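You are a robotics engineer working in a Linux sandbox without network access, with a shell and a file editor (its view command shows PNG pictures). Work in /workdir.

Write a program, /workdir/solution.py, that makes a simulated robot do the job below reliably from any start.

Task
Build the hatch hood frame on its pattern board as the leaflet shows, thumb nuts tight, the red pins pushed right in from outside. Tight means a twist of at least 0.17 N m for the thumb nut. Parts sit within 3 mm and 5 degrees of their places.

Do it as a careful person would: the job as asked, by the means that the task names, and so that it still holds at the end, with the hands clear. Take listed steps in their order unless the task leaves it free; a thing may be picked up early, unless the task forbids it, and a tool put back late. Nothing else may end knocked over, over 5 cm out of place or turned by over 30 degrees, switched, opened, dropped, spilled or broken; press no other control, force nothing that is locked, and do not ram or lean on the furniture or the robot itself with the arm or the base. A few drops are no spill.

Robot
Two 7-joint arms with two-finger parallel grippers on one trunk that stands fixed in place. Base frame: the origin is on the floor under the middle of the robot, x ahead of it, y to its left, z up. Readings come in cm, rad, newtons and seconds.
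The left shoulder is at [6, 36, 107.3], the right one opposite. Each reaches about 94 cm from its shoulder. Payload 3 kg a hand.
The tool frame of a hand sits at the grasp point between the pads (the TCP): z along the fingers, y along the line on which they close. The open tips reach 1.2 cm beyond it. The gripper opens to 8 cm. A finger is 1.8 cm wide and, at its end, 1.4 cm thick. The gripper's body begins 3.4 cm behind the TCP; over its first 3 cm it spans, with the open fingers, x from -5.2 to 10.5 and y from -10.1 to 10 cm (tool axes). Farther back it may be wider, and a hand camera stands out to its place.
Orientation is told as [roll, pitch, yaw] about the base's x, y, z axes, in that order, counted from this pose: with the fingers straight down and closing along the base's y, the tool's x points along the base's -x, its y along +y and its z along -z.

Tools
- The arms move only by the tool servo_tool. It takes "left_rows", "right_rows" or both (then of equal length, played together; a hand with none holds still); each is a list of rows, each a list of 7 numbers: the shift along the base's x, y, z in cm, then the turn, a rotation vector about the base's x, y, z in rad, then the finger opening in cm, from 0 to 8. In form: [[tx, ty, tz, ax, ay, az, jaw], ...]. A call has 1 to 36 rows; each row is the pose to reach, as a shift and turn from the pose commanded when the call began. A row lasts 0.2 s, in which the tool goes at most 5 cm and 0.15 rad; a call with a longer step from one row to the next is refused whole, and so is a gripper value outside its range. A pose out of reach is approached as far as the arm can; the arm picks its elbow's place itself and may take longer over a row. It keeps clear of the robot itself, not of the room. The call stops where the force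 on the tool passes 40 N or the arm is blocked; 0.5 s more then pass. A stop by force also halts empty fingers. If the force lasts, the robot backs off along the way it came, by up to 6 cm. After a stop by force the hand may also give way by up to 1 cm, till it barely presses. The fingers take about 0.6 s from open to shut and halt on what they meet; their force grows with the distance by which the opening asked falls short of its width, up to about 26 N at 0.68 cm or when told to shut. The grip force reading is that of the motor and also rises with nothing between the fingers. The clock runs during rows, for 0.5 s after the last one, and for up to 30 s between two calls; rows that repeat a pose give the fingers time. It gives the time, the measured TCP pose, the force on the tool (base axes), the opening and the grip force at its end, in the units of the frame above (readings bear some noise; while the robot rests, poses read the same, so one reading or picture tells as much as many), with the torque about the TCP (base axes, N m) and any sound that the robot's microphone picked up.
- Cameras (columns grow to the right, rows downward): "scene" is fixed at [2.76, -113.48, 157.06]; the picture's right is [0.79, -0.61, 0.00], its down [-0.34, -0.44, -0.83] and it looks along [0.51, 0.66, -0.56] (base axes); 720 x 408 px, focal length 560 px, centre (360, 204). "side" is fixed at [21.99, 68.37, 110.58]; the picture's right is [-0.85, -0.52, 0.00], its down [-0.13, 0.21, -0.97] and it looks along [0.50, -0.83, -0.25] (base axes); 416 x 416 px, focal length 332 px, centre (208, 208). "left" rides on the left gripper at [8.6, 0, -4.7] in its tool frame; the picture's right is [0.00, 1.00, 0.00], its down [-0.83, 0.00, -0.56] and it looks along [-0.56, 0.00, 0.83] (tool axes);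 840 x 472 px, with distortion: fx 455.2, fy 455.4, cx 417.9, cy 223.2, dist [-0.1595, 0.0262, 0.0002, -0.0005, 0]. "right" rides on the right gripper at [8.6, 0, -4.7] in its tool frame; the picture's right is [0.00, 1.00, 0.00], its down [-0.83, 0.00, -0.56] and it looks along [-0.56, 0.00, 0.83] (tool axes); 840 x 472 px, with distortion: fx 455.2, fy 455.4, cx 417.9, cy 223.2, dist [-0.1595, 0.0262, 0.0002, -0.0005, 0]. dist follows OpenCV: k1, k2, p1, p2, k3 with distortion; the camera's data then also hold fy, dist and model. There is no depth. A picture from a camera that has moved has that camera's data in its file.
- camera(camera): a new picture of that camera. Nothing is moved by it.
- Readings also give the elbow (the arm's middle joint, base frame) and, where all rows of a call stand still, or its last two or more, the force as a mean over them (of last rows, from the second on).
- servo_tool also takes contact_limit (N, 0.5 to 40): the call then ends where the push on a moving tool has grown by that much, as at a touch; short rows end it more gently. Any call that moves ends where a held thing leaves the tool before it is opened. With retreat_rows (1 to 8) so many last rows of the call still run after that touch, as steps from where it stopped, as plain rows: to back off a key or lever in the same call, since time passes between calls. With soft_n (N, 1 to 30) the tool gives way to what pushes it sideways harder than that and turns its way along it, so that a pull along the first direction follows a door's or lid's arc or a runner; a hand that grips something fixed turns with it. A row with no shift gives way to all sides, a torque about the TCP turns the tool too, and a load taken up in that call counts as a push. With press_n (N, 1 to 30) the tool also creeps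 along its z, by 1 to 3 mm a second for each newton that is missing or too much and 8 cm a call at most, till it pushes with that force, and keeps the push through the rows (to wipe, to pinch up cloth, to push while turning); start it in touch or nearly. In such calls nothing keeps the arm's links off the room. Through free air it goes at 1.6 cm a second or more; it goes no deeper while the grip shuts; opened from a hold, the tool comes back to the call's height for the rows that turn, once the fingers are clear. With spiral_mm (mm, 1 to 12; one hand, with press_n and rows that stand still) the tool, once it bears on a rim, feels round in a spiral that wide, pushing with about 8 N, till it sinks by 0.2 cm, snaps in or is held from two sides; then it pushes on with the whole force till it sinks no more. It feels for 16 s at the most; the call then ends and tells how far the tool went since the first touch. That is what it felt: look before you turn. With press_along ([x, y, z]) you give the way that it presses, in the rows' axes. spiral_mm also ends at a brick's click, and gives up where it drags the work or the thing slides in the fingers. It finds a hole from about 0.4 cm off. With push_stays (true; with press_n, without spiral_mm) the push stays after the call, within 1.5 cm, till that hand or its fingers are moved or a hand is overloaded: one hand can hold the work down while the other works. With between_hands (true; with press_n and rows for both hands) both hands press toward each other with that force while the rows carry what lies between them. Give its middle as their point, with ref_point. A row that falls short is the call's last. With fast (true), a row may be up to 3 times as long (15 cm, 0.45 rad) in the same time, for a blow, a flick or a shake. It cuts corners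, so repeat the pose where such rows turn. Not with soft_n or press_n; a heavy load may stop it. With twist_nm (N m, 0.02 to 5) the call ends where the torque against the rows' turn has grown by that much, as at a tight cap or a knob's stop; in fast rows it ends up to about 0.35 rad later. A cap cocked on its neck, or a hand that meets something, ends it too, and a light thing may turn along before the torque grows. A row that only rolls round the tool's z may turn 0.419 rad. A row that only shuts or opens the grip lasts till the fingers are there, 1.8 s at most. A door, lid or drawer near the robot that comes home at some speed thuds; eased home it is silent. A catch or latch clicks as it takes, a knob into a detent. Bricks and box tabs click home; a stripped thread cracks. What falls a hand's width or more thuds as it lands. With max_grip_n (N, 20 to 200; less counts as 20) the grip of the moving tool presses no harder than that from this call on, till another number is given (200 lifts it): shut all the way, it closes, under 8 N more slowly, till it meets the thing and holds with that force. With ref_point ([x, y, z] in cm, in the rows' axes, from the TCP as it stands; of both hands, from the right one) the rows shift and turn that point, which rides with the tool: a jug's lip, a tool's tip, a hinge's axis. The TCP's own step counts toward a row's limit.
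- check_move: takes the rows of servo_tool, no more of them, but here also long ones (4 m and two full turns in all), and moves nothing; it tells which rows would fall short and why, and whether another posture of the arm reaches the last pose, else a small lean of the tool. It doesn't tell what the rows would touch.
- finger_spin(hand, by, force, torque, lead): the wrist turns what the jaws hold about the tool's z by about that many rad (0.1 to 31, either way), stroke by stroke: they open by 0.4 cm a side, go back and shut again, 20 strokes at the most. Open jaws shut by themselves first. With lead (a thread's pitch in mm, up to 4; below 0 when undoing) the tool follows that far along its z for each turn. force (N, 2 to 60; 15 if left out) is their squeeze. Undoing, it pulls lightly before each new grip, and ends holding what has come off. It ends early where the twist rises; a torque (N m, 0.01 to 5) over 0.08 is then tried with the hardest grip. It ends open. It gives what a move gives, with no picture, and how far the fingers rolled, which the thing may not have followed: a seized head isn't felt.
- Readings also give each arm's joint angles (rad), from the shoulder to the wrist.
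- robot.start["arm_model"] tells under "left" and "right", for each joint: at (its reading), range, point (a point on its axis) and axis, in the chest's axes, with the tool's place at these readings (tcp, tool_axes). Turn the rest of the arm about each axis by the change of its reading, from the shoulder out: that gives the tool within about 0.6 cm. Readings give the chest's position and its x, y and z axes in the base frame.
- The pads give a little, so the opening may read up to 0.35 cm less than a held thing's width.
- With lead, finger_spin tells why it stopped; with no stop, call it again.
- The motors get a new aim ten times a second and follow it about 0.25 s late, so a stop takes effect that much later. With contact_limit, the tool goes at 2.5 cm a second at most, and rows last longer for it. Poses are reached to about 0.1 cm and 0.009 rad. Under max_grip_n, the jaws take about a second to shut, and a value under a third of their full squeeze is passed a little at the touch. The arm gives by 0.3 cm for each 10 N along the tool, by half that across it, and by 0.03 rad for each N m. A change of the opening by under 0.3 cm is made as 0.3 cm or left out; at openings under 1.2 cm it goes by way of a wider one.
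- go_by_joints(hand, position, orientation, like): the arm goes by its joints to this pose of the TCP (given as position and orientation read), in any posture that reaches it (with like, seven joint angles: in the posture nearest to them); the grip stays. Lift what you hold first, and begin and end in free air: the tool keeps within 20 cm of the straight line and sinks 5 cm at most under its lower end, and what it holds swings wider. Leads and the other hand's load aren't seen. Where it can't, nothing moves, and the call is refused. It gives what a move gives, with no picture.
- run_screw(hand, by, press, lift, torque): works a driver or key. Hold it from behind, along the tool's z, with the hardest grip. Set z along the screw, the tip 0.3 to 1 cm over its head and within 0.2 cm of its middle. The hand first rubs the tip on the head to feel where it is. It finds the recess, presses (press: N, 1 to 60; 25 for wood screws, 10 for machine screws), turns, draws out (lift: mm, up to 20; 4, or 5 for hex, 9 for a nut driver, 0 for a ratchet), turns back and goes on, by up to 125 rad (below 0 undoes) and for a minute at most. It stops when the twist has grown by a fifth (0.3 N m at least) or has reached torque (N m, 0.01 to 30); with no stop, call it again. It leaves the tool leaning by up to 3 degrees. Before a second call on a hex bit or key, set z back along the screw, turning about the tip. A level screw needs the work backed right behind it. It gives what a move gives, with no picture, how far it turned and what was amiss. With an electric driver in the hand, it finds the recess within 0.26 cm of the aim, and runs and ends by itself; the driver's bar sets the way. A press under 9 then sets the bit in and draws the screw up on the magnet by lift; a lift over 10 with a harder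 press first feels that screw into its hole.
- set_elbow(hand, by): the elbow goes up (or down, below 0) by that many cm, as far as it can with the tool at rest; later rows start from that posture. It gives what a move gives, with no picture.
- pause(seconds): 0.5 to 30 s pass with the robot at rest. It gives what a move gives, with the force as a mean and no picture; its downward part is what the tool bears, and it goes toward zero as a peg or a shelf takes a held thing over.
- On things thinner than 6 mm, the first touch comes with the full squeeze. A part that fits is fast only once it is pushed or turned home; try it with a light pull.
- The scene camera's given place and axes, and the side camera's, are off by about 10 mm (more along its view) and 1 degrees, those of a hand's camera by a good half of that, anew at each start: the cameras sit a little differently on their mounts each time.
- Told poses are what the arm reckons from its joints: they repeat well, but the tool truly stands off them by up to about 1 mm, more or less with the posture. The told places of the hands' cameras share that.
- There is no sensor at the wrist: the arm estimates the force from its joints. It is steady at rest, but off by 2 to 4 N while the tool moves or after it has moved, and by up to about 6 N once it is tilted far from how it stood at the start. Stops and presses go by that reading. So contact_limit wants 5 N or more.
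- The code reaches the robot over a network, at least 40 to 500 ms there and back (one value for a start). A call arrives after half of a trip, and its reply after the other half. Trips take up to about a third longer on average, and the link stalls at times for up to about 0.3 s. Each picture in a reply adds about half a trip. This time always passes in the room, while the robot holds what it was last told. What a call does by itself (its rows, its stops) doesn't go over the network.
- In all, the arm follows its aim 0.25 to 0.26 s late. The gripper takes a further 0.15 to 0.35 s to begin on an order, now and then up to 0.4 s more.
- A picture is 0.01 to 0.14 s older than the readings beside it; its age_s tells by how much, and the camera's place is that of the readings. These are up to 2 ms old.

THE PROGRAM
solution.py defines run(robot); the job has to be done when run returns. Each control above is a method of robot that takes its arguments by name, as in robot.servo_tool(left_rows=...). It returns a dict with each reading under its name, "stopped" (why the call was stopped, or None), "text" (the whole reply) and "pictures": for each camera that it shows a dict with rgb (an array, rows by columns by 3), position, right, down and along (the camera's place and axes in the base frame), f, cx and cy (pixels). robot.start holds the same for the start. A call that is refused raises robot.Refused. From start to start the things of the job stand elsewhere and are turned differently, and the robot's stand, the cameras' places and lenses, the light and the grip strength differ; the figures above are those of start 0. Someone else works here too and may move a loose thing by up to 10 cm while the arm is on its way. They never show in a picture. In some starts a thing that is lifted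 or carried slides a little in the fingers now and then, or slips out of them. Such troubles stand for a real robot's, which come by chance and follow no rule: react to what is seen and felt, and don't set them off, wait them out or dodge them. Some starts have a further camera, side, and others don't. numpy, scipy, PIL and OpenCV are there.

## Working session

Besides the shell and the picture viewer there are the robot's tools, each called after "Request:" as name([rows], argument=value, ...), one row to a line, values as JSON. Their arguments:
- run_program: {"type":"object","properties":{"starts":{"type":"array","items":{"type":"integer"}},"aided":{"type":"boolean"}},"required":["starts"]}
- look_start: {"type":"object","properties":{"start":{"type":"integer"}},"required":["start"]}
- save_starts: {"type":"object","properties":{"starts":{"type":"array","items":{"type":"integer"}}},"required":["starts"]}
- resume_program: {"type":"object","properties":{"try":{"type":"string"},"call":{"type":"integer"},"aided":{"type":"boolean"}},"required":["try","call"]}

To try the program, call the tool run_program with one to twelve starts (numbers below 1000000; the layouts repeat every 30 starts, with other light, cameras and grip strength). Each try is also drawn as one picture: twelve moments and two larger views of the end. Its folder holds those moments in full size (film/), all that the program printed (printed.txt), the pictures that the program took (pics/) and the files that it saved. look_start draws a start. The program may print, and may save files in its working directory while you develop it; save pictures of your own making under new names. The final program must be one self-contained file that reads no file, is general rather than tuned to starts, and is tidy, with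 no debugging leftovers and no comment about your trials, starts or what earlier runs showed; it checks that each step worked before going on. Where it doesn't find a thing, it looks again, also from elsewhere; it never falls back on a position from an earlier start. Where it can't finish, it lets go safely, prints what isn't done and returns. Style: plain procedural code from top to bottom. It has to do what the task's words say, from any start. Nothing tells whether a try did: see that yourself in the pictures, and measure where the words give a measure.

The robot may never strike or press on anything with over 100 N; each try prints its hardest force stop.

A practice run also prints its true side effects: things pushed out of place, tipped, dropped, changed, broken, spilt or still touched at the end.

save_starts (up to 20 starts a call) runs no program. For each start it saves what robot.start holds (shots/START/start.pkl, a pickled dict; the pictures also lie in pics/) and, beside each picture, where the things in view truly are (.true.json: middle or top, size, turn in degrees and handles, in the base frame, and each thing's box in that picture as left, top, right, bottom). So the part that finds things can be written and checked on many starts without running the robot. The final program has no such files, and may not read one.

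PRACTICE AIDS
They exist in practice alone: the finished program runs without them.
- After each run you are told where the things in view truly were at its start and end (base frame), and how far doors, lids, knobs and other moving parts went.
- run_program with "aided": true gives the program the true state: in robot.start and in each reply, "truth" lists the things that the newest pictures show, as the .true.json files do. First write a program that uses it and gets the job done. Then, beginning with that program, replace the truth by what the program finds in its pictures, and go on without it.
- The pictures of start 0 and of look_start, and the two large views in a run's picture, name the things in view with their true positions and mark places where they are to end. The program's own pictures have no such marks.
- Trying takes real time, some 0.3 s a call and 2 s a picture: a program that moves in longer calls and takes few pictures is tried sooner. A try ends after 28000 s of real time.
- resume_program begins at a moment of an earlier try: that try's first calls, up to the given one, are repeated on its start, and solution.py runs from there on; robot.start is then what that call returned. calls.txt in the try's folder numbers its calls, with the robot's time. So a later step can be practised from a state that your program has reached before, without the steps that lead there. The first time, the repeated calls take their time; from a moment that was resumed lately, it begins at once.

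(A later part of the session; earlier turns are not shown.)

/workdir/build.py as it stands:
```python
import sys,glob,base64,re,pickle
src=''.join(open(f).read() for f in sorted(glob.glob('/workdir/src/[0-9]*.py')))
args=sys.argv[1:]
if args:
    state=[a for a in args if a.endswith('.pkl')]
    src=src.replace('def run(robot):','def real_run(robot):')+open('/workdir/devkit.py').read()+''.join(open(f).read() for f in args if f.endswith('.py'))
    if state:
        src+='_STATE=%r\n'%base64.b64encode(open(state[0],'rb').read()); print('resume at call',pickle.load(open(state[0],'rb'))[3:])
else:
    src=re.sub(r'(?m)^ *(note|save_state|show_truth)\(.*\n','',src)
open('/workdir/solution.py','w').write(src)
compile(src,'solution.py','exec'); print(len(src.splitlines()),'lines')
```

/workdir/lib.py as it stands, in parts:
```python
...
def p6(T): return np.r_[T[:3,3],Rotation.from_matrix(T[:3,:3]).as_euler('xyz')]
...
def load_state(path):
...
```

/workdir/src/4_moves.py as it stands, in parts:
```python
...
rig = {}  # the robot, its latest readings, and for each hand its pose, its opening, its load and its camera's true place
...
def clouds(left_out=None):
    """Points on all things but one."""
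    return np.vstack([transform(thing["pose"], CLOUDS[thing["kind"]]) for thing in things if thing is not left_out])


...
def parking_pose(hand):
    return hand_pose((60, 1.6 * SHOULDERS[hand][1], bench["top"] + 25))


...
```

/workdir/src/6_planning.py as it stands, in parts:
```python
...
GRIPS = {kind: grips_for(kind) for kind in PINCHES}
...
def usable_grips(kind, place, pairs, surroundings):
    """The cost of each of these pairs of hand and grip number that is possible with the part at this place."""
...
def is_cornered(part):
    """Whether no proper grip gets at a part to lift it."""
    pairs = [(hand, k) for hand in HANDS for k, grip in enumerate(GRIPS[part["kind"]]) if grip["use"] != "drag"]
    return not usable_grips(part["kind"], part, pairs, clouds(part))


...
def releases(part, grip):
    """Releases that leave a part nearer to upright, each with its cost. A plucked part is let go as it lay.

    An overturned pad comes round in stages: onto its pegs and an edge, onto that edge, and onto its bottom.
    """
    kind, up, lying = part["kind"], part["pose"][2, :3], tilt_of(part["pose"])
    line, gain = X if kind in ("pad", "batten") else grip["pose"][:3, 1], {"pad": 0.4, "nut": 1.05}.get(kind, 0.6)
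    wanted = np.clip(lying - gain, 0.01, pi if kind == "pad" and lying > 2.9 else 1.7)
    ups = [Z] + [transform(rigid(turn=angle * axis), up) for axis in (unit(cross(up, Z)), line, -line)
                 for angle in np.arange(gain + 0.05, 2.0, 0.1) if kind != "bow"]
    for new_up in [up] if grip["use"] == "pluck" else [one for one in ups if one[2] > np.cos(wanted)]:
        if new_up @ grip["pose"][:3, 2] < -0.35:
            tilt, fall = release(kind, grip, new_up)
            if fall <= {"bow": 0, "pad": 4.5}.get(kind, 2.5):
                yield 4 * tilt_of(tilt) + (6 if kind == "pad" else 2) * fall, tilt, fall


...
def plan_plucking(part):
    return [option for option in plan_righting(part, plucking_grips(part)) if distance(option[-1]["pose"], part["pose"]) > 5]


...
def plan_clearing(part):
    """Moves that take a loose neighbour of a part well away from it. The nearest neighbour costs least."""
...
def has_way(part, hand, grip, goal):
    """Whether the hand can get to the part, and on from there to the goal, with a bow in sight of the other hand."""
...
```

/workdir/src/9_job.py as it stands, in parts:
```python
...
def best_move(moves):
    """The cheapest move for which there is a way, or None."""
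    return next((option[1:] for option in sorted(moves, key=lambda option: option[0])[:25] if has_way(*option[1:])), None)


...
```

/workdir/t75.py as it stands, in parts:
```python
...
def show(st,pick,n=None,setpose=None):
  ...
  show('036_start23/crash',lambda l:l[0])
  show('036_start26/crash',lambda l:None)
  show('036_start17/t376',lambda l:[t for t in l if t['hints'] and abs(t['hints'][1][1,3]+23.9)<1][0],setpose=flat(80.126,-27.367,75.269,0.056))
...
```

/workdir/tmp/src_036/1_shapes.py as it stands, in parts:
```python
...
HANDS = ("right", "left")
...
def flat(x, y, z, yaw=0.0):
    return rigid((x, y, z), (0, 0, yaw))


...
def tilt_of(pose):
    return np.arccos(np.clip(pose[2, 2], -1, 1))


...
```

```bash
cd /workdir && export OMP_NUM_THREADS=1 OPENBLAS_NUM_THREADS=1 && sed -i 's/"nut": 1.05}.get(kind, 0.6)/"nut": 1.0}.get(kind, 0.6)/' src/6_planning.py && sed -i "s/show('036_start26\/crash',lambda l:None)/show('036_start26\/crash',lambda l:None,17)/" t75.py && timeout 560 python -W ignore t75.py
```

```text
036_start23/crash nut [57.367  3.022 75.178  3.142  1.54  -2.354] left pluck [-0.389 -0.486  0.96   1.63  -0.049  1.454] width 2.04 take-z [ 0.02 -0.14 -0.99] to [56.544 11.261 75.209  3.142  1.54  -2.356] tilt 1.60 fall 0.03 55s
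036_start26/crash batten [ 72.857 -31.936  73.979   0.      0.     -2.916] right pluck [11.933 -0.025  1.454  3.111  0.008  3.082] width 2.12 take-z [-0.   -0.03 -1.  ] to [ 67.857 -39.436  73.979   0.      0.     -2.916] tilt 0.00 fall 0.00 38s
036_start17/t376 batten [ 73.699 -32.57   74.069   0.      0.     -0.045] right fit [-4.5    0.     1.4    3.142  0.     3.142] width 2.00 take-z [ 0. -0. -1.] to [ 73.788 -10.927  75.269   0.      0.      0.   ] tilt 0.00 fall 0.00 5s
servo_tool [72.89, -10.5, 94.36] [-0.004, -0.002, 1.57] 20
camera None None 0
servo_tool [74.47, -2.52, 81.99] [-0.173, -0.368, 2.792] 31
camera None None 0
servo_tool [74.21, -2.12, 81.14] [-0.176, -0.371, 2.8] 2
servo_tool [73.23, -1.12, 77.96] [-0.176, -0.371, 2.8] 5
servo_tool [73.24, -1.12, 77.99] [-0.176, -0.371, 2.8] 3
servo_tool [73.25, -5.12, 78.01] [-0.176, -0.371, 2.8] 10
servo_tool [73.25, -5.13, 78.01] [-0.176, -0.371, 2.798] 3
servo_tool [74.47, -6.5, 82.09] [-0.176, -0.371, 2.8] 5
```

```bash
cd /workdir && export OMP_NUM_THREADS=1 OPENBLAS_NUM_THREADS=1 && cat > t77.py <<'E'
from t75 import *
for st in ('036_start17/t1268','036_start17/t376'):
    load_state(st); rig['pose']={h:parking_pose(h) for h in HANDS}; rig['held']=dict.fromkeys(HANDS)
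    for t in things:
        if t['kind'] in('batten','mount'): print(t['kind'],t['built'],p6(t['pose']),tilt_of(t['pose']))
    m=min((t for t in things if t['kind']=='mount'),key=lambda t:norm(t['pose'][:2,3]-(80,-27)))
    print(is_cornered(m)); M=plan_clearing(m); print(len(M),bool(best_move(M)))
    for b in things:
        if b['kind']=='batten':
            pairs=list(itertools.product(HANDS,range(len(GRIPS['batten']))))
            print([(h,GRIPS['batten'][k]['use'],round(c,1)) for (h,k),c in usable_grips('batten',b,pairs,clouds(b)).items()][:8])
show('036_start17/t1268',lambda l:min(l,key=lambda t:norm(t['pose'][:2,3]-(80,-27))))
E
timeout 560 python -W ignore t77.py
```

```text
batten False [ 75.705 -41.898  74.069   0.      0.      0.004] 0.0
batten False [ 74.039 -37.551  74.069   0.      0.     -0.048] 0.0
batten False [ 73.695 -32.645  74.069   0.      0.     -0.043] 0.0
mount False [ 80.129 -27.368  75.244   0.      0.      0.056] 0.0
mount True [81.566  2.028 76.469  0.     0.     0.004] 0.0
mount False [ 75.679 -12.719  75.269   0.      0.      2.379] 0.0
mount False [ 91.723 -51.787  74.069   0.      0.      2.536] 1.4901161193847656e-08
True
0 False
[('right', 'shift', np.float64(1.7)), ('right', 'shift', np.float64(2.1)), ('right', 'fit', np.float64(1.3)), ('right', 'fit', np.float64(1.7)), ('right', 'fit', np.float64(1.2)), ('right', 'fit', np.float64(1.7)), ('right', 'fit', np.float64(1.3)), ('right', 'fit', np.float64(1.8))]
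[('right', 'shift', np.float64(1.7)), ('right', 'shift', np.float64(2.1)), ('right', 'fit', np.float64(1.3)), ('right', 'fit', np.float64(1.7)), ('right', 'fit', np.float64(1.2)), ('right', 'fit', np.float64(1.7)), ('right', 'fit', np.float64(1.3)), ('right', 'fit', np.float64(1.7))]
[('right', 'shift', np.float64(1.7)), ('right', 'shift', np.float64(2.1)), ('right', 'fit', np.float64(1.3)), ('right', 'fit', np.float64(1.7)), ('right', 'fit', np.float64(1.2)), ('right', 'fit', np.float64(1.7)), ('right', 'fit', np.float64(1.3)), ('right', 'fit', np.float64(1.7))]
batten False [ 75.716 -41.847  74.069   0.      0.      0.009] 0.0
batten False [ 74.039 -37.551  74.069   0.      0.     -0.048] 0.0
batten False [ 73.699 -32.57   74.069   0.      0.     -0.045] 0.0
mount False [ 73.063 -48.863  74.069   0.      0.     -0.286] 0.0
mount True [81.566  2.028 76.469  0.     0.     0.004] 0.0
mount False [ 72.075 -55.68   74.069   0.      0.     -2.853] 1.4901161193847656e-08
mount False [ 91.723 -51.787  74.069   0.      0.      2.536] 1.4901161193847656e-08
False
690 True
[('right', 'shift', np.float64(1.7)), ('right', 'shift', np.float64(2.1)), ('right', 'fit', np.float64(1.3)), ('right', 'fit', np.float64(1.7)), ('right', 'fit', np.float64(1.2)), ('right', 'fit', np.float64(1.7)), ('right', 'fit', np.float64(1.3)), ('right', 'fit', np.float64(1.8))]
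[('right', 'shift', np.float64(1.7)), ('right', 'shift', np.float64(2.1)), ('right', 'fit', np.float64(1.3)), ('right', 'fit', np.float64(1.7)), ('right', 'fit', np.float64(1.2)), ('right', 'fit', np.float64(1.7)), ('right', 'fit', np.float64(1.3)), ('right', 'fit', np.float64(1.7))]
[('right', 'shift', np.float64(1.7)), ('right', 'shift', np.float64(2.1)), ('right', 'fit', np.float64(1.3)), ('right', 'fit', np.float64(1.7)), ('right', 'fit', np.float64(1.2)), ('right', 'fit', np.float64(1.7)), ('right', 'fit', np.float64(1.3)), ('right', 'fit', np.float64(1.7))]
036_start17/t1268 mount [ 80.129 -27.368  75.244   0.      0.      0.056] right pluck [ 5.154 -0.023  2.499  3.034  0.201  3.135] width 2.11 take-z [ 0.19  0.12 -0.97] to [ 64.501 -50.929  74.069   0.      0.     -3.141] tilt 0.00 fall 0.00 17s
```

```bash
cd /workdir && export OMP_NUM_THREADS=1 OPENBLAS_NUM_THREADS=1 && cat > t77.py <<'E'
from t75 import *
load_state('036_start17/t376'); rig['pose']={h:parking_pose(h) for h in HANDS}; m=rig['held']['right']; print(m in [] , any(m is t for t in things)); rig['held']=dict.fromkeys(HANDS)
m['pose']=flat(80.126,-27.367,75.269,0.056)
b=min((t for t in things if t['kind']=='batten'),key=lambda t:abs(t['pose'][1,3]+32)); b['pose']=flat(73.7,-32.645,74.069,-0.043)
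loose=[t for t in things if t['kind']=='mount' and not t['built']]
for p in loose:
    M=plan_clearing(p); print(p6(p['pose']),len(M),[(round(o[0],1),o[1]['kind'],has_way(*o[1:])) for o in sorted(M,key=lambda o:o[0])[:5]])
print(len(plan_plucking(m)))
E
timeout 560 python -W ignore t77.py
```

```text
False True
[ 80.126 -27.367  75.269   0.      0.      0.056] 0 []
[ 72.075 -55.68   74.069   0.      0.     -2.853] 0 []
[ 91.723 -51.787  74.069   0.      0.      2.536] 0 []
76
```

```bash
cd /workdir; for s in 5 11; do echo "== $s"; grep -n -B6 -A4 'passed 40\|40 N\|passes' runs/036_start$s/notes.txt | grep -v cand | cut -c1-220 | head -30; done; grep -h '!!' runs/036_*/notes.txt | cut -c18-130 | sed 's/row [0-9]*//' | sed 's/^[0-9 ]*//' | sort | uniq -c | sort -rn | head -20
```

```text
== 5
256- 182    458 p62 neighbour pin 0.512 [ 58.518 -16.305  74.733   0.      0.     -1.486] [ 58.099 -15.019  74.794   0.004  -0.013  -2.088]
257- 182    458 p62 =====plan mount -1 1 left right [ 5.2   -0.848  2.501  3.142 -1.229  1.571] from [ 58.879 -25.231  75.512  -1.714   0.009   1.666] to [ 76.497 -10.783  75.574  -0.264   0.002   3.141] False
258- 186    503 p63 measure mount 0.56 277 [ 0.189  0.071  0.01  -0.013 -0.008 -0.012] near 0.56 far 0.56 colour 1.00
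259- 188    504 p63 !! servo_tool stopped in row 5 (left hand): the force on the tool changed by as much as was asked; the commanded pose now li []
260- 188    507 p63 feel True 0.841 [-1.7 -0.8  0.6]
261: 189    507 p63 !! servo_tool stopped in row 2 (left hand): the force on the tool passed its limit at 40 N (the readings are from after the  []
262- 189    508 p63 feel True 0.479 [-1.3 -0.6  0.8]
263- 190    509 p63 feel False 0.384 [-1.4  0.   6. ]
264- 192    512 p63 TROUBLE something is in the way to the mount
265- 192    512 p63 truth [67.8, -47.9, 75.6]/-94.0 [57.2, -22.6, 75.2]/-171.0 [84.4, -23.9, 78.0]/-90.0 [84.3, 1.9, 78.0]/-90.0
== 11
473- 304    816 p94 found nut 0.476 [74.229 -7.65  76.184 -1.573 -0.789  0.022]
474- 304    816 p94 =====plan nut 1 1 left right [-0.395  0.     1.356  3.142  0.912  3.142] from [74.229 -7.65  76.355 -3.142  1.569 -1.551] to [ 73.51  -10.732  75.491   0.      0.423  -0.786] False
475- 308    845 p95 measure nut 0.638 110 [ 0.044  0.145  0.035  0.01  -0.027  0.006] near 0.64 far 0.63 colour 1.00
476- 310    849 p95 feel False -0.02 [-0.2 -0.6  1. ]
477- 311    850 p95 shut 2.17 25.9 [-0.2  0.   0.7]
478- 314    862 p95 feel False 0.156 [ 0.7 -0.8  4.2]
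479: 315    862 p95 !! servo_tool stopped in row 1 (left hand): the force on the tool passed its limit at 40 N (the readings are from after the  []
     19 !! servo_tool stopped in  (left hand): the force on the tool changed by as much as was asked; the commanded 
     17 ! servo_tool stopped in  (right hand): the force on the tool changed by as much as was asked; the commanded 
     13 !! servo_tool stopped in  (right hand): the force on the tool changed by as much as was asked; the commanded
      4 !! servo_tool  ['heard: thud']
      3 ! servo_tool stopped in  (left hand): the force on the tool changed by as much as was asked; the commanded p
      3 ! servo_tool stopped in  (left hand): the force on the tool changed by as much as was asked; the commanded 
      2 !! servo_tool stopped in  (right hand): the held thing left the tool; the commanded pose is now the measured
      2 !! servo_tool stopped in  (left hand): it sank and bears again, or is held from two sides; the commanded pos
      2 ! servo_tool stopped in  (left hand): the force on the tool passed its limit at 40 N (the readings are from 
      1 !! servo_tool stopped in  (right hand): it sank and bears again, or is held from two sides; the commanded po
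      1 !! servo_tool  ['heard: thud, thud']
      1 !! pause  ['heard: thud, thud']
      1 ! servo_tool stopped in  (right hand): the held thing left the tool; the commanded pose is now the measured 
      1 ! servo_tool stopped in  (right hand): the held thing left the tool; the commanded pose is now the measured
      1 ! servo_tool stopped in  (right hand): the force on the tool changed by as much as was asked; the commanded
      1 ! servo_tool stopped in  (right hand): it sank and bears again, or is held from two sides; the commanded pos
```

```bash
cd /workdir && export OMP_NUM_THREADS=1 OPENBLAS_NUM_THREADS=1 && cp -r src tmp/src_037a && python build.py && cp solution.py tmp/before_wrap.py && cat > lint.py <<'E'
import ast,sys,builtins,symtable
src=open('solution.py').read(); tree=ast.parse(src)
loads=[n.id for n in ast.walk(tree) if isinstance(n,ast.Name) and isinstance(n.ctx,ast.Load)]
top=set()
for n in tree.body:
    if isinstance(n,ast.FunctionDef) or isinstance(n,ast.ClassDef):
        if n.name in top: print('twice',n.name)
        top.add(n.name)
    elif isinstance(n,ast.Assign): top|={m.id for t in n.targets for m in ast.walk(t) if isinstance(m,ast.Name)}
    elif isinstance(n,(ast.Import,ast.ImportFrom)): top|={(a.asname or a.name) for a in n.names}
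print('unused top',[t for t in top if t not in loads])
def walk(t):
    for s in t.get_symbols():
        if s.is_global() and s.is_referenced() and s.get_name() not in top and not hasattr(builtins,s.get_name()): print('undefined',t.get_name(),s.get_name())
    for c in t.get_children(): walk(c)
walk(symtable.symtable(src,'s','exec'))
for f in tree.body:
    if isinstance(f,ast.FunctionDef):
        L={n.id for n in ast.walk(f) if isinstance(n,ast.Name) and isinstance(n.ctx,ast.Load)}
        S={n.id for n in ast.walk(f) if isinstance(n,ast.Name) and isinstance(n.ctx,ast.Store)}|{a.arg for a in f.args.args}
        if S-L-{'_'}: print('unused local',f.name,S-L-{'_'})
        if S&top: print('shadows',f.name,S&top)
print('long',sum(len(l)>120 for l in src.splitlines()),'lines',len(src.splitlines()))
E
python lint.py; grep -n '.\{121,\}' src/*.py | grep -v ' note(' | cut -d: -f1,2,3- | sed 's/^src\///'
```

```text
2223 lines
unused top ['run']
undefined top s
undefined top kind
undefined top body
undefined top cloud
undefined top hand
undefined top side
undefined top x
undefined top y
undefined top sx
undefined top sy
undefined top a
undefined top line
undefined top width
undefined top z
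undefined top place
shadows surface_points {'clouds'}
unused local search_tilted {'score'}
shadows search_tilted {'tilts'}
unused local anchor {'count'}
shadows anchor {'built'}
shadows grip {'play'}
shadows grips_for {'play'}
shadows plucking_grips {'grip'}
shadows is_cornered {'grip'}
shadows release {'grip'}
shadows releases {'grip'}
shadows pinches {'grip'}
shadows plan_righting {'grip'}
shadows plan_pushing {'grip'}
shadows plan_propping {'grip'}
shadows can_watch {'grip'}
shadows has_way {'grip'}
shadows add_thing {'built'}
shadows sees_resting {'grip'}
shadows holding {'grip'}
shadows let_go {'grip'}
shadows take {'grip'}
shadows put_down {'grip'}
shadows sees_held {'grip'}
shadows measure_held {'grip'}
shadows align {'grip'}
shadows fit_in {'grip'}
shadows mount_pose {'hole'}
shadows true_up {'grip'}
shadows carry_out {'grip'}
shadows build {'grip'}
long 98 lines 2223
1_shapes.py:273:    return join(rod((0, 0, 0), (0, 0, 1.4), 3.7, caps=(True, True)), rod((0, 0, 1.4), (0, 0, 3.8), 1.1), rod((0, 0, 3.8), (0, 0, 5.4), 1.5))
1_shapes.py:282:          "bow": bow_shape(), "pin": pin_shape(), "batten": batten_shape(), "rack": rack_shape(), "weight": weight_shape(),
2_vision.py:130:    nearness = cv2.GaussianBlur(cv2.dilate(strength.astype(np.float32), np.ones((1, 1 + 2 * (reach // 12 + 1)))), (5, 1), 0)
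2_vision.py:215:            total[4 * i:4 * (i + rows), 4 * j:4 * (j + columns)] += np.dstack([(xx - yy) * scaled, 2 * xy * scaled, weight])
2_vision.py:247:    """For each of eight directions, from 0 to 4, how clear an edge the views show at or next to each height and place."""
2_vision.py:275:                directions = np.rint((np.arctan2(tangents[:, 1], tangents[:, 0]) + yaw + pi / 2) * 8 / pi).astype(int) % 8
3_arms.py:12:CAMERA_SOLIDS = [rod_solid((2.8, 0, -9.3), (8.6, 0, -6.9), 0.7), (CAMERA @ rigid(-1.05 * Z), np.array([1.5, 1.45, 1.15]), False)]
3_arms.py:13:HAND_SOLIDS = {hand: [box_solid((-2.2, 2.2), (-10.1, 10.1), (-6.5, -3.4)), box_solid((-3.2, 3.2), (-10.2, 10.2), (-10.8, -6.5)),
3_arms.py:14:                      box_solid((-5.2, -2.2), (-1.7, 1.7), (-8.1, -4.5)), box_solid((-1, 1), (0, 13 * side), (-11.3, -9.5)),
3_arms.py:15:                      box_solid((-2.5, 2.5), (0, -8.8 * side), (-15.5, -10.8)), rod_solid((0, 0, -10.8), (0, 0, -16), 4.5)]
3_arms.py:25:    """How the arm stands with its forearm untwisted: elbow, wrist frame, span of the arm, roll of the hand, bend of the wrist."""
3_arms.py:73:        points = points[cv2.inRange(points[None], (centres - radii[:, None]).min(0), (centres + radii[:, None]).max(0))[0] > 0]
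3_arms.py:86:    return min(at[2, 3] - (np.hypot(*at[2, :2]) * half[0] + abs(at[2, 2]) * half[2] if is_round else np.abs(at[2, :3]) @ half)
3_arms.py:104:    return [hand_pose(start[:3, 3] + t * (end[:3, 3] - start[:3, 3]), yaw0 + t * (yaw1 - yaw0), lean0 + t * (lean1 - lean0))
4_moves.py:5:rig = {}  # the robot, its latest readings, and for each hand its pose, its opening, its load and its camera's true place
4_moves.py:35:    """Takes the measured pose for the commanded one if they have drifted apart, as they do when the hand gives way at a stop."""
4_moves.py:88:    return np.vstack([surface_points(shape(solids=grown(robot_solids(hand, shifted(pose, -down * Z), opening), 4.0)), 2.5)
4_moves.py:115:    If fussy, it is the best one for length and room. If low, it keeps near the bench, so that a dropped load won't roll far.
4_moves.py:142:        return [pose, *sorted(sideways, key=lambda out: cost_of([pose, out, at_height(out, out[2, 3] + 12)], np.inf))[:2]]
4_moves.py:168:        if back and any(room(hand, pose, opening, points, load) < -0.2 for pose in between(hand, back[-1], start, 1.5, 0.12)):
4_moves.py:183:    The clearances are reckoned with the elbow up and the upper arm not spun round, so both are put right if they have drifted.
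5_looking.py:35:    for reach, yaw, tilt in itertools.product(reaches, np.arange(-8, 8) * pi / 8, (-0.75, -0.5, -0.25, 0.0, 0.25, 0.45)):
5_looking.py:40:            awkward = (tilt ** 2 + 2 * (tilt < -0.6) + 8 * posture(hand, pose)[1][2, 1] ** 2 + 0.5 * crampedness(hand, pose)
5_looking.py:72:        errors = {hand: rig["camera_error"][hand] @ rigid(*x[7 + 6 * k:13 + 6 * k].reshape(2, 3)) for k, hand in enumerate(HANDS)}
5_looking.py:81:                                              for view, pose, (weight, points, pixels) in zip(views, in_cameras(x), sightings)])
5_looking.py:89:    values, quality, _ = fit(SHAPES["board"], views, lambda x: [view["eye"] @ pose for view, pose in zip(views, in_cameras(x))], spread / 12)
5_looking.py:121:    """Corrects the place of a view's camera by where it sees the board and what is built on it, and notes by how much."""
5_looking.py:122:    expected, built = rigid(rig["bias"][view["hand"]]), [thing for thing in things if thing["built"] and thing is not left_out]
5_looking.py:126:    seen, quality, count = fit_pose(body, [view], expected, [0.1, 0.1, 0.1, 0.004, 0.004, 0.004], blockers, rigid(about))
5_looking.py:185:    yaws = {"nut": [0.0], "weight": [0.0], "pad": np.arange(-pi / 2, pi / 2, 0.02), "batten": np.arange(-pi / 2, pi / 2, 0.02),
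5_looking.py:203:           "mount": (tilts((*np.arange(-5, 6) * 0.35, pi), np.arange(-5, 6) * 0.12) + tilts([0], [1.65]), np.arange(0, 2 * pi, 0.12)),
5_looking.py:206:           "bow": (tilts(np.arange(-2, 3) * 0.08, (0, 0.1, 0.2, *np.arange(0.3, 1.9, 0.1))), np.arange(0, 2 * pi, 0.06))}
5_looking.py:224:        cv2.polylines(mask, np.rint(project(view, ends[in_picture(view, ends, -20).all(1)])).astype(np.int32), False, 0, 6)
5_looking.py:297:    """How a part most likely lies in this area, and the quality of that. Tilts are tried unless it clearly lies flat."""
6_planning.py:26:            found += [grip((toward_camera * x, 0, 0.2), 3.6, "fit" if 0 <= x <= 2.5 and pitch > -0.45 else "shift", yaw, pitch, cost=0.2 * abs(x), play=play)
6_planning.py:31:            found += [grip((toward_camera * x, 0, 0.2), 2.0, "fit" if 4 <= x <= 6 and pitch > -0.35 else "shift", yaw, pitch, cost=0.2 * abs(x - 4.5), play=play)
6_planning.py:33:            found += [grip((s * 11.8, 0, 0.2), 2.0 + 1.5 * abs(askew), "drag", yaw + askew, pitch, cost=1.0 + abs(askew))
6_planning.py:36:            found += [grip((FORK_OFFSET, 0, 0.9), 2 * FORK_HALF_WIDTH, "fit" if yaw == 0 and pitch > -0.45 else "watched", yaw, pitch)
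6_planning.py:38:            found += [grip((FORK_OFFSET, 0, 1.3), 2.72, "shift", yaw + pi / 2, pitch, cost=0.5) for pitch in np.arange(-5, 10) / 10]
6_planning.py:39:            found += [grip((x, 0, z), width, "drag", yaw + askew, pitch, cost=1.0 + abs(askew)) for pitch in (0.45, 0.6, 0.75, 0.9)
6_planning.py:40:                      for x, z, width, askew in [(-0.3, 0.06, 2.8 + abs(a), a) for a in (0, 0.35, -0.35)] + [(FORK_OFFSET, 1.3, 3.1, a) for a in (0.4, 0.8, 1.2, -0.4, -0.8, -1.2)]]
6_planning.py:41:            found += [grip((FORK_OFFSET + s * 1.9, 0, 0.8), 2.72, "drag", yaw + pi / 2, pitch, cost=2.0, play=5.0) for s in SIGNS for pitch in (0.6, 0.7, 0.8)]
6_planning.py:43:            found += [grip((-1.75, 0, 0.12 - PIN_RADIUS), 2 * PIN_RADIUS, "fit" if yaw and pitch > 0 else "shift", yaw, pitch)
6_planning.py:45:            found += [grip((-0.09, 0, 0.12 - PIN_RADIUS), 4.93, "shift", yaw + pi / 2, pitch, cost=5.0, play=0.8) for pitch in pitches[2::2]]
6_planning.py:59:           "batten": [((x, 0, 0.5), line, width) for x in (0, 4, -4, 8, -8, 11.5, -11.5) for line, width in ((Y, 2.0), (Z, 1.05))],
6_planning.py:64:           "bow": [((0, y, BOW_HEIGHT), np.cos(a) * X + np.sin(a) * Z, 2.18) for y in (2.75, -2.75) for a in np.arange(0, pi, 0.15)]}
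6_planning.py:78:    for proper in RANDOM.choice([grip for grip in righting_grips(kind) if (part["pose"] @ grip["pose"])[2, 2] < -0.3], 12000):
6_planning.py:84:            found.append({"pose": pose @ rigid((span.min() + span.max()) / 2 * Y), "width": np.ptp(span), "opening": np.ptp(span) + 0.5,
6_planning.py:98:    """What it costs to have the open hand at this pose and to shift it by way; infinite if that can't be done or keeps failing."""
6_planning.py:99:    alike = sum(hand == other and distance(pose, there) < 3 and norm(turn_between(pose, there)) < 0.25 for other, there in failures)
6_planning.py:108:    awkward = 0.01 * span + 0.12 * max(0.0, span - 68) ** 2 + max(0.0, 0.3 - bend) + wrist[2, 1] ** 2 / 2 + 0.3 * crampedness(hand, pose)
6_planning.py:116:    costs = {(hand, k): grips[k]["cost"] / 2 + strain(hand, place["pose"] @ grips[k]["pose"], grips[k]["opening"], points, place["way"])
6_planning.py:160:    lifting = sorted((pair for pair in pairs if grips[pair[1]]["use"] != "drag"), key=lambda pair: grips[pair[1]]["cost"])
6_planning.py:163:            slides = (abs(stop["pose"][2, 3] - part["pose"][2, 3]) < 0.5 and norm(turn_between(part["pose"], stop["pose"])) < 0.5
6_planning.py:164:                      and all(lies_free(kind, between_poses(part["pose"], stop["pose"], t), points, 0.3) for t in (0.3, 0.5, 0.7)))
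6_planning.py:203:    found = [(grip["cost"] + strain(hand, part["pose"] @ grip["pose"], grip["opening"], points, part["way"]), hand, grip)
6_planning.py:211:    options = [(taking + cost, hand, grip, tilt, fall) for taking, hand, grip in pinches(part, grips) for cost, tilt, fall in releases(part, grip)]
6_planning.py:217:            there = strain(hand, pose @ grip["pose"], grip["opening"], points, 2 * Z) + 0.02 * distance(pose, part["pose"])
6_planning.py:223:    return [option for option in plan_righting(part, plucking_grips(part)) if distance(option[-1]["pose"], part["pose"]) > 5]
6_planning.py:233:        gaps = [gap(solids_of(kind, shifted(pose, length * way)), points[points[:, 2] > bottom + 0.25]) for length in (1, 2, 3, 4)]
6_planning.py:235:            at, height = hand_pose(0 * Z, RANDOM.uniform(0, 2 * pi), RANDOM.normal(0, (0.45, 0.45, 0))), RANDOM.uniform(bottom, top - 0.15)
6_planning.py:242:            moves += [(cost + effort, part, hand, grip, {"pose": shifted(pose, 4 * way), "way": 0 * Z}) for hand in HANDS
6_planning.py:243:                      if (effort := strain(hand, at, 0.0, points, 4 * way) + strain(hand, at, 0.0, points, 2 * way)) < np.inf]
6_planning.py:253:        if stands_on_both_feet(standing) and gap([rod_solid(*transform(standing, [(side * 14, s * 4, 3.5) for s in SIGNS]), 1)], frame_points) < 0.1:
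6_planning.py:267:        arriving = [(cost + strain(hand, stop["pose"] @ grip["pose"], grip["opening"], points, stop["way"]), hand, grip) for cost, hand, grip in takes]
6_planning.py:268:        onward = min(usable_grips("bow", stop, pairs, points).values(), default=10) if min(option[0] for option in arriving) < np.inf else 0
6_planning.py:282:                     if lies_free(kind, stop["pose"], others, 1.5) and lies_free(kind, stop["pose"], points, wanted + 0.5)]
7_survey.py:6:LEAST_QUALITY = {"board": 0.35, "rack": 0.3, "weight": 0.2, "bow": 0.25, "pad": 0.22, "batten": 0.35, "mount": 0.3, "pin": 0.25, "nut": 0.18}
7_survey.py:12:    """A thing also holds the way by which it is lifted, and the poses that are tried first when it has to be found again."""
7_survey.py:26:                       search(SHAPES["board"], [view], ((60, 95), (y - 26, y + 26)), height, np.arange(-0.3, 0.31, 0.02), 1, 3)),
7_survey.py:80:    return [kind for kind, number in KIT.items() if kind != "weight" and sum(thing["kind"] == kind for thing in things) < number]
7_survey.py:147:                quality, seen = likeliest_pose(other, views, bench_area(middle_of(kind, pose), RADII[kind] + 7), tilted=False)
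8_handling.py:21:    seen = measure(part, [look(hand)], level_axes(pose, (pose @ grip["pose"])[:3, 3]), spread, spread * (4, 4, 1, 1, 1, 4))
8_handling.py:27:    """The shift and turn that take a part to the pose, without the turn about its own axis that a round part is free to have."""
8_handling.py:52:    """Moves until the hand meets something that pushes back, and eases off. Returns how far it stayed short of the target."""
8_handling.py:75:    if distance(target, expected) > 0.5 and strain(hand, target, grip["opening"], obstacles(hand), part["way"]) == np.inf:
8_handling.py:93:    """Slides or carries the held part to a resting place. If it has turned in the fingers, being set down may turn it back."""
8_handling.py:124:    """Finds where the held part is against the assembly, by the hand's own camera, by that of the other hand, or by both."""
8_handling.py:149:    """Corrects and looks until the held part is at the target. Each correction ends along the way in, which takes up the arm's play."""
8_handling.py:154:        if norm(cross(shift, unit(way))) + extent * abs(turn @ unit(way)) < 0.05 + 0.01 * attempt and norm(turn) < 0.02 and norm(shift) < 0.15:
8_handling.py:158:        if not reachable(hand, shifted(aim, -way), -0.4) or room(hand, shifted(aim, -way), grip["width"], clouds(part)) < -0.35:
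8_handling.py:168:    """Starts a bow in its forks with one foot first, and sweeps that foot outward till it leans on the wall of its fork.
8_handling.py:174:        if move(hand, shifted(turned(start, tilt * cross(Z, out), feet), aside * out - down * Z), step=0.08, contact_limit=10):
8_handling.py:212:        if left < 0.3 and (not sees_held(part, hand, grip, False) or sits_at(part, goal["pose"], 2 if kind in ("nut", "pin") else 1.2)):
8_handling.py:228:    """The longest clockwise sweep round the nut that a hand can make, leaning no more than it has to. Returns the hand and its poses."""
8_handling.py:235:            if reachable(hand, pose, 0.3) and abs(posture(hand, pose)[1][2, 1]) < 0.45 and room(hand, pose, NUT_OPENING, points) > 0.05:
8_handling.py:237:                options.append((len(sweep) * (1 if pitch else 2) - 8 * abs(pitch) - 0.05 * posture(hand, pose)[2], hand, sweep))
8_handling.py:256:    """Grips the nut, turns it and lets go. Returns the gaps and twists that were read near the end, or all along if probing."""
9_job.py:7:         + [("bow", 1, 0), ("bow", -1, 0)] + [("pin", *place) for place in PLACES] + [("batten", 0, sy) for sy in (1, 0, -1)])
9_job.py:27:    peg = min(transform(inv(on_stud) @ built("pad", stud)["pose"], [(s * 8.3, 0, PAD_THICKNESS) for s in SIGNS]) - 2.5 * X, key=norm)
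9_job.py:39:        return [{"pose": board @ flat(0, sy * STUD_Y, 0, yaw), "way": 3.5 * Z, "aside": (0, -4.5 * sy, 1.5)} for yaw in (0, pi)]
9_job.py:61:    return next((option[1:] for option in sorted(moves, key=lambda option: option[0])[:25] if has_way(*option[1:])), None)
9_job.py:65:    """The next move: straight to a goal, else to a resting place, else to right a fallen part. The hand's own camera comes first."""
9_job.py:67:        if choice := best_move([option for part in parts for option in plan(part, goals, uses, resting_places(part) if relay else ())]):
9_job.py:116:    """Sets a mount right by its fork before it is clamped, unless the fork stands well enough for the bow. The second of a pair has to match the first."""
9_job.py:168:    """After a mishap, frees the hands and finds the part. If it is at its final place after all, it is finished there."""
9_job.py:232:               bias=dict.fromkeys(HANDS, np.zeros(3)), camera_offsets={hand: [] for hand in HANDS}, trail=dict.fromkeys(HANDS, ()))
9_job.py:248:        print(f"Stopped, as {error}. Not fitted:", ", ".join(f"{left.count(kind)} x {kind}" for kind in dict.fromkeys(left)))
```

```bash
cd /workdir && ls && cat build.py && wc -l src/*.py solution.py && grep -n '.\{121,\}' src/*.py | grep -v ' note(' | wc -l
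```

```text
ba0.py
build.py
calls.py
chain.py
devkit.py
devlib.py
drop.py
e1.py
ed.py
exp
fit0.py
lib.py
lint.py
mont.py
pics
runs
shots
show.py
simworld.py
solution.py
src
start0
t1.py
t10.py
t11.py
t12.py
t13.py
t14.py
t15.py
t16.py
t17.py
t18.py
t19.py
t2.py
t20.py
t21.py
t22.py
t23.py
t24.py
t25.py
t26.py
t27.py
t28.py
t29.py
t3.py
t30.py
t31.py
t32.py
t33.py
t34.py
t35.py
t36.py
t37.py
t38.py
t39.py
t4.py
t40.py
t41.py
t42.py
t43.py
t44.py
t45.py
t46.py
t47.py
t48.py
t49.py
t5.py
t50.py
t51.py
t52.py
t53.py
t54.py
t55.py
t56.py
t57.py
t58.py
t59.py
t6.py
t60.py
t61.py
t62.py
t63.py
t64.py
t65.py
t66.py
t67.py
t7.py
t70.py
t71.py
t72.py
t73.py
t74.py
t75.py
t76.py
t77.py
t8.py
t9.py
tmp
truth.py
tune.py
vis0.py
import sys,glob,base64,re,pickle
src=''.join(open(f).read() for f in sorted(glob.glob('/workdir/src/[0-9]*.py')))
args=sys.argv[1:]
if args:
    state=[a for a in args if a.endswith('.pkl')]
    src=src.replace('def run(robot):','def real_run(robot):')+open('/workdir/devkit.py').read()+''.join(open(f).read() for f in args if f.endswith('.py'))
    if state:
        src+='_STATE=%r\n'%base64.b64encode(open(state[0],'rb').read()); print('resume at call',pickle.load(open(state[0],'rb'))[3:])
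else:
    src=re.sub(r'(?m)^ *(note|save_state|show_truth)\(.*\n','',src)
open('/workdir/solution.py','w').write(src)
compile(src,'solution.py','exec'); print(len(src.splitlines()),'lines')
   294 src/1_shapes.py
   285 src/2_vision.py
   105 src/3_arms.py
   202 src/4_moves.py
   302 src/5_looking.py
   338 src/6_planning.py
   177 src/7_survey.py
   298 src/8_handling.py
   250 src/9_job.py
  2223 solution.py
  4474 total
98
```

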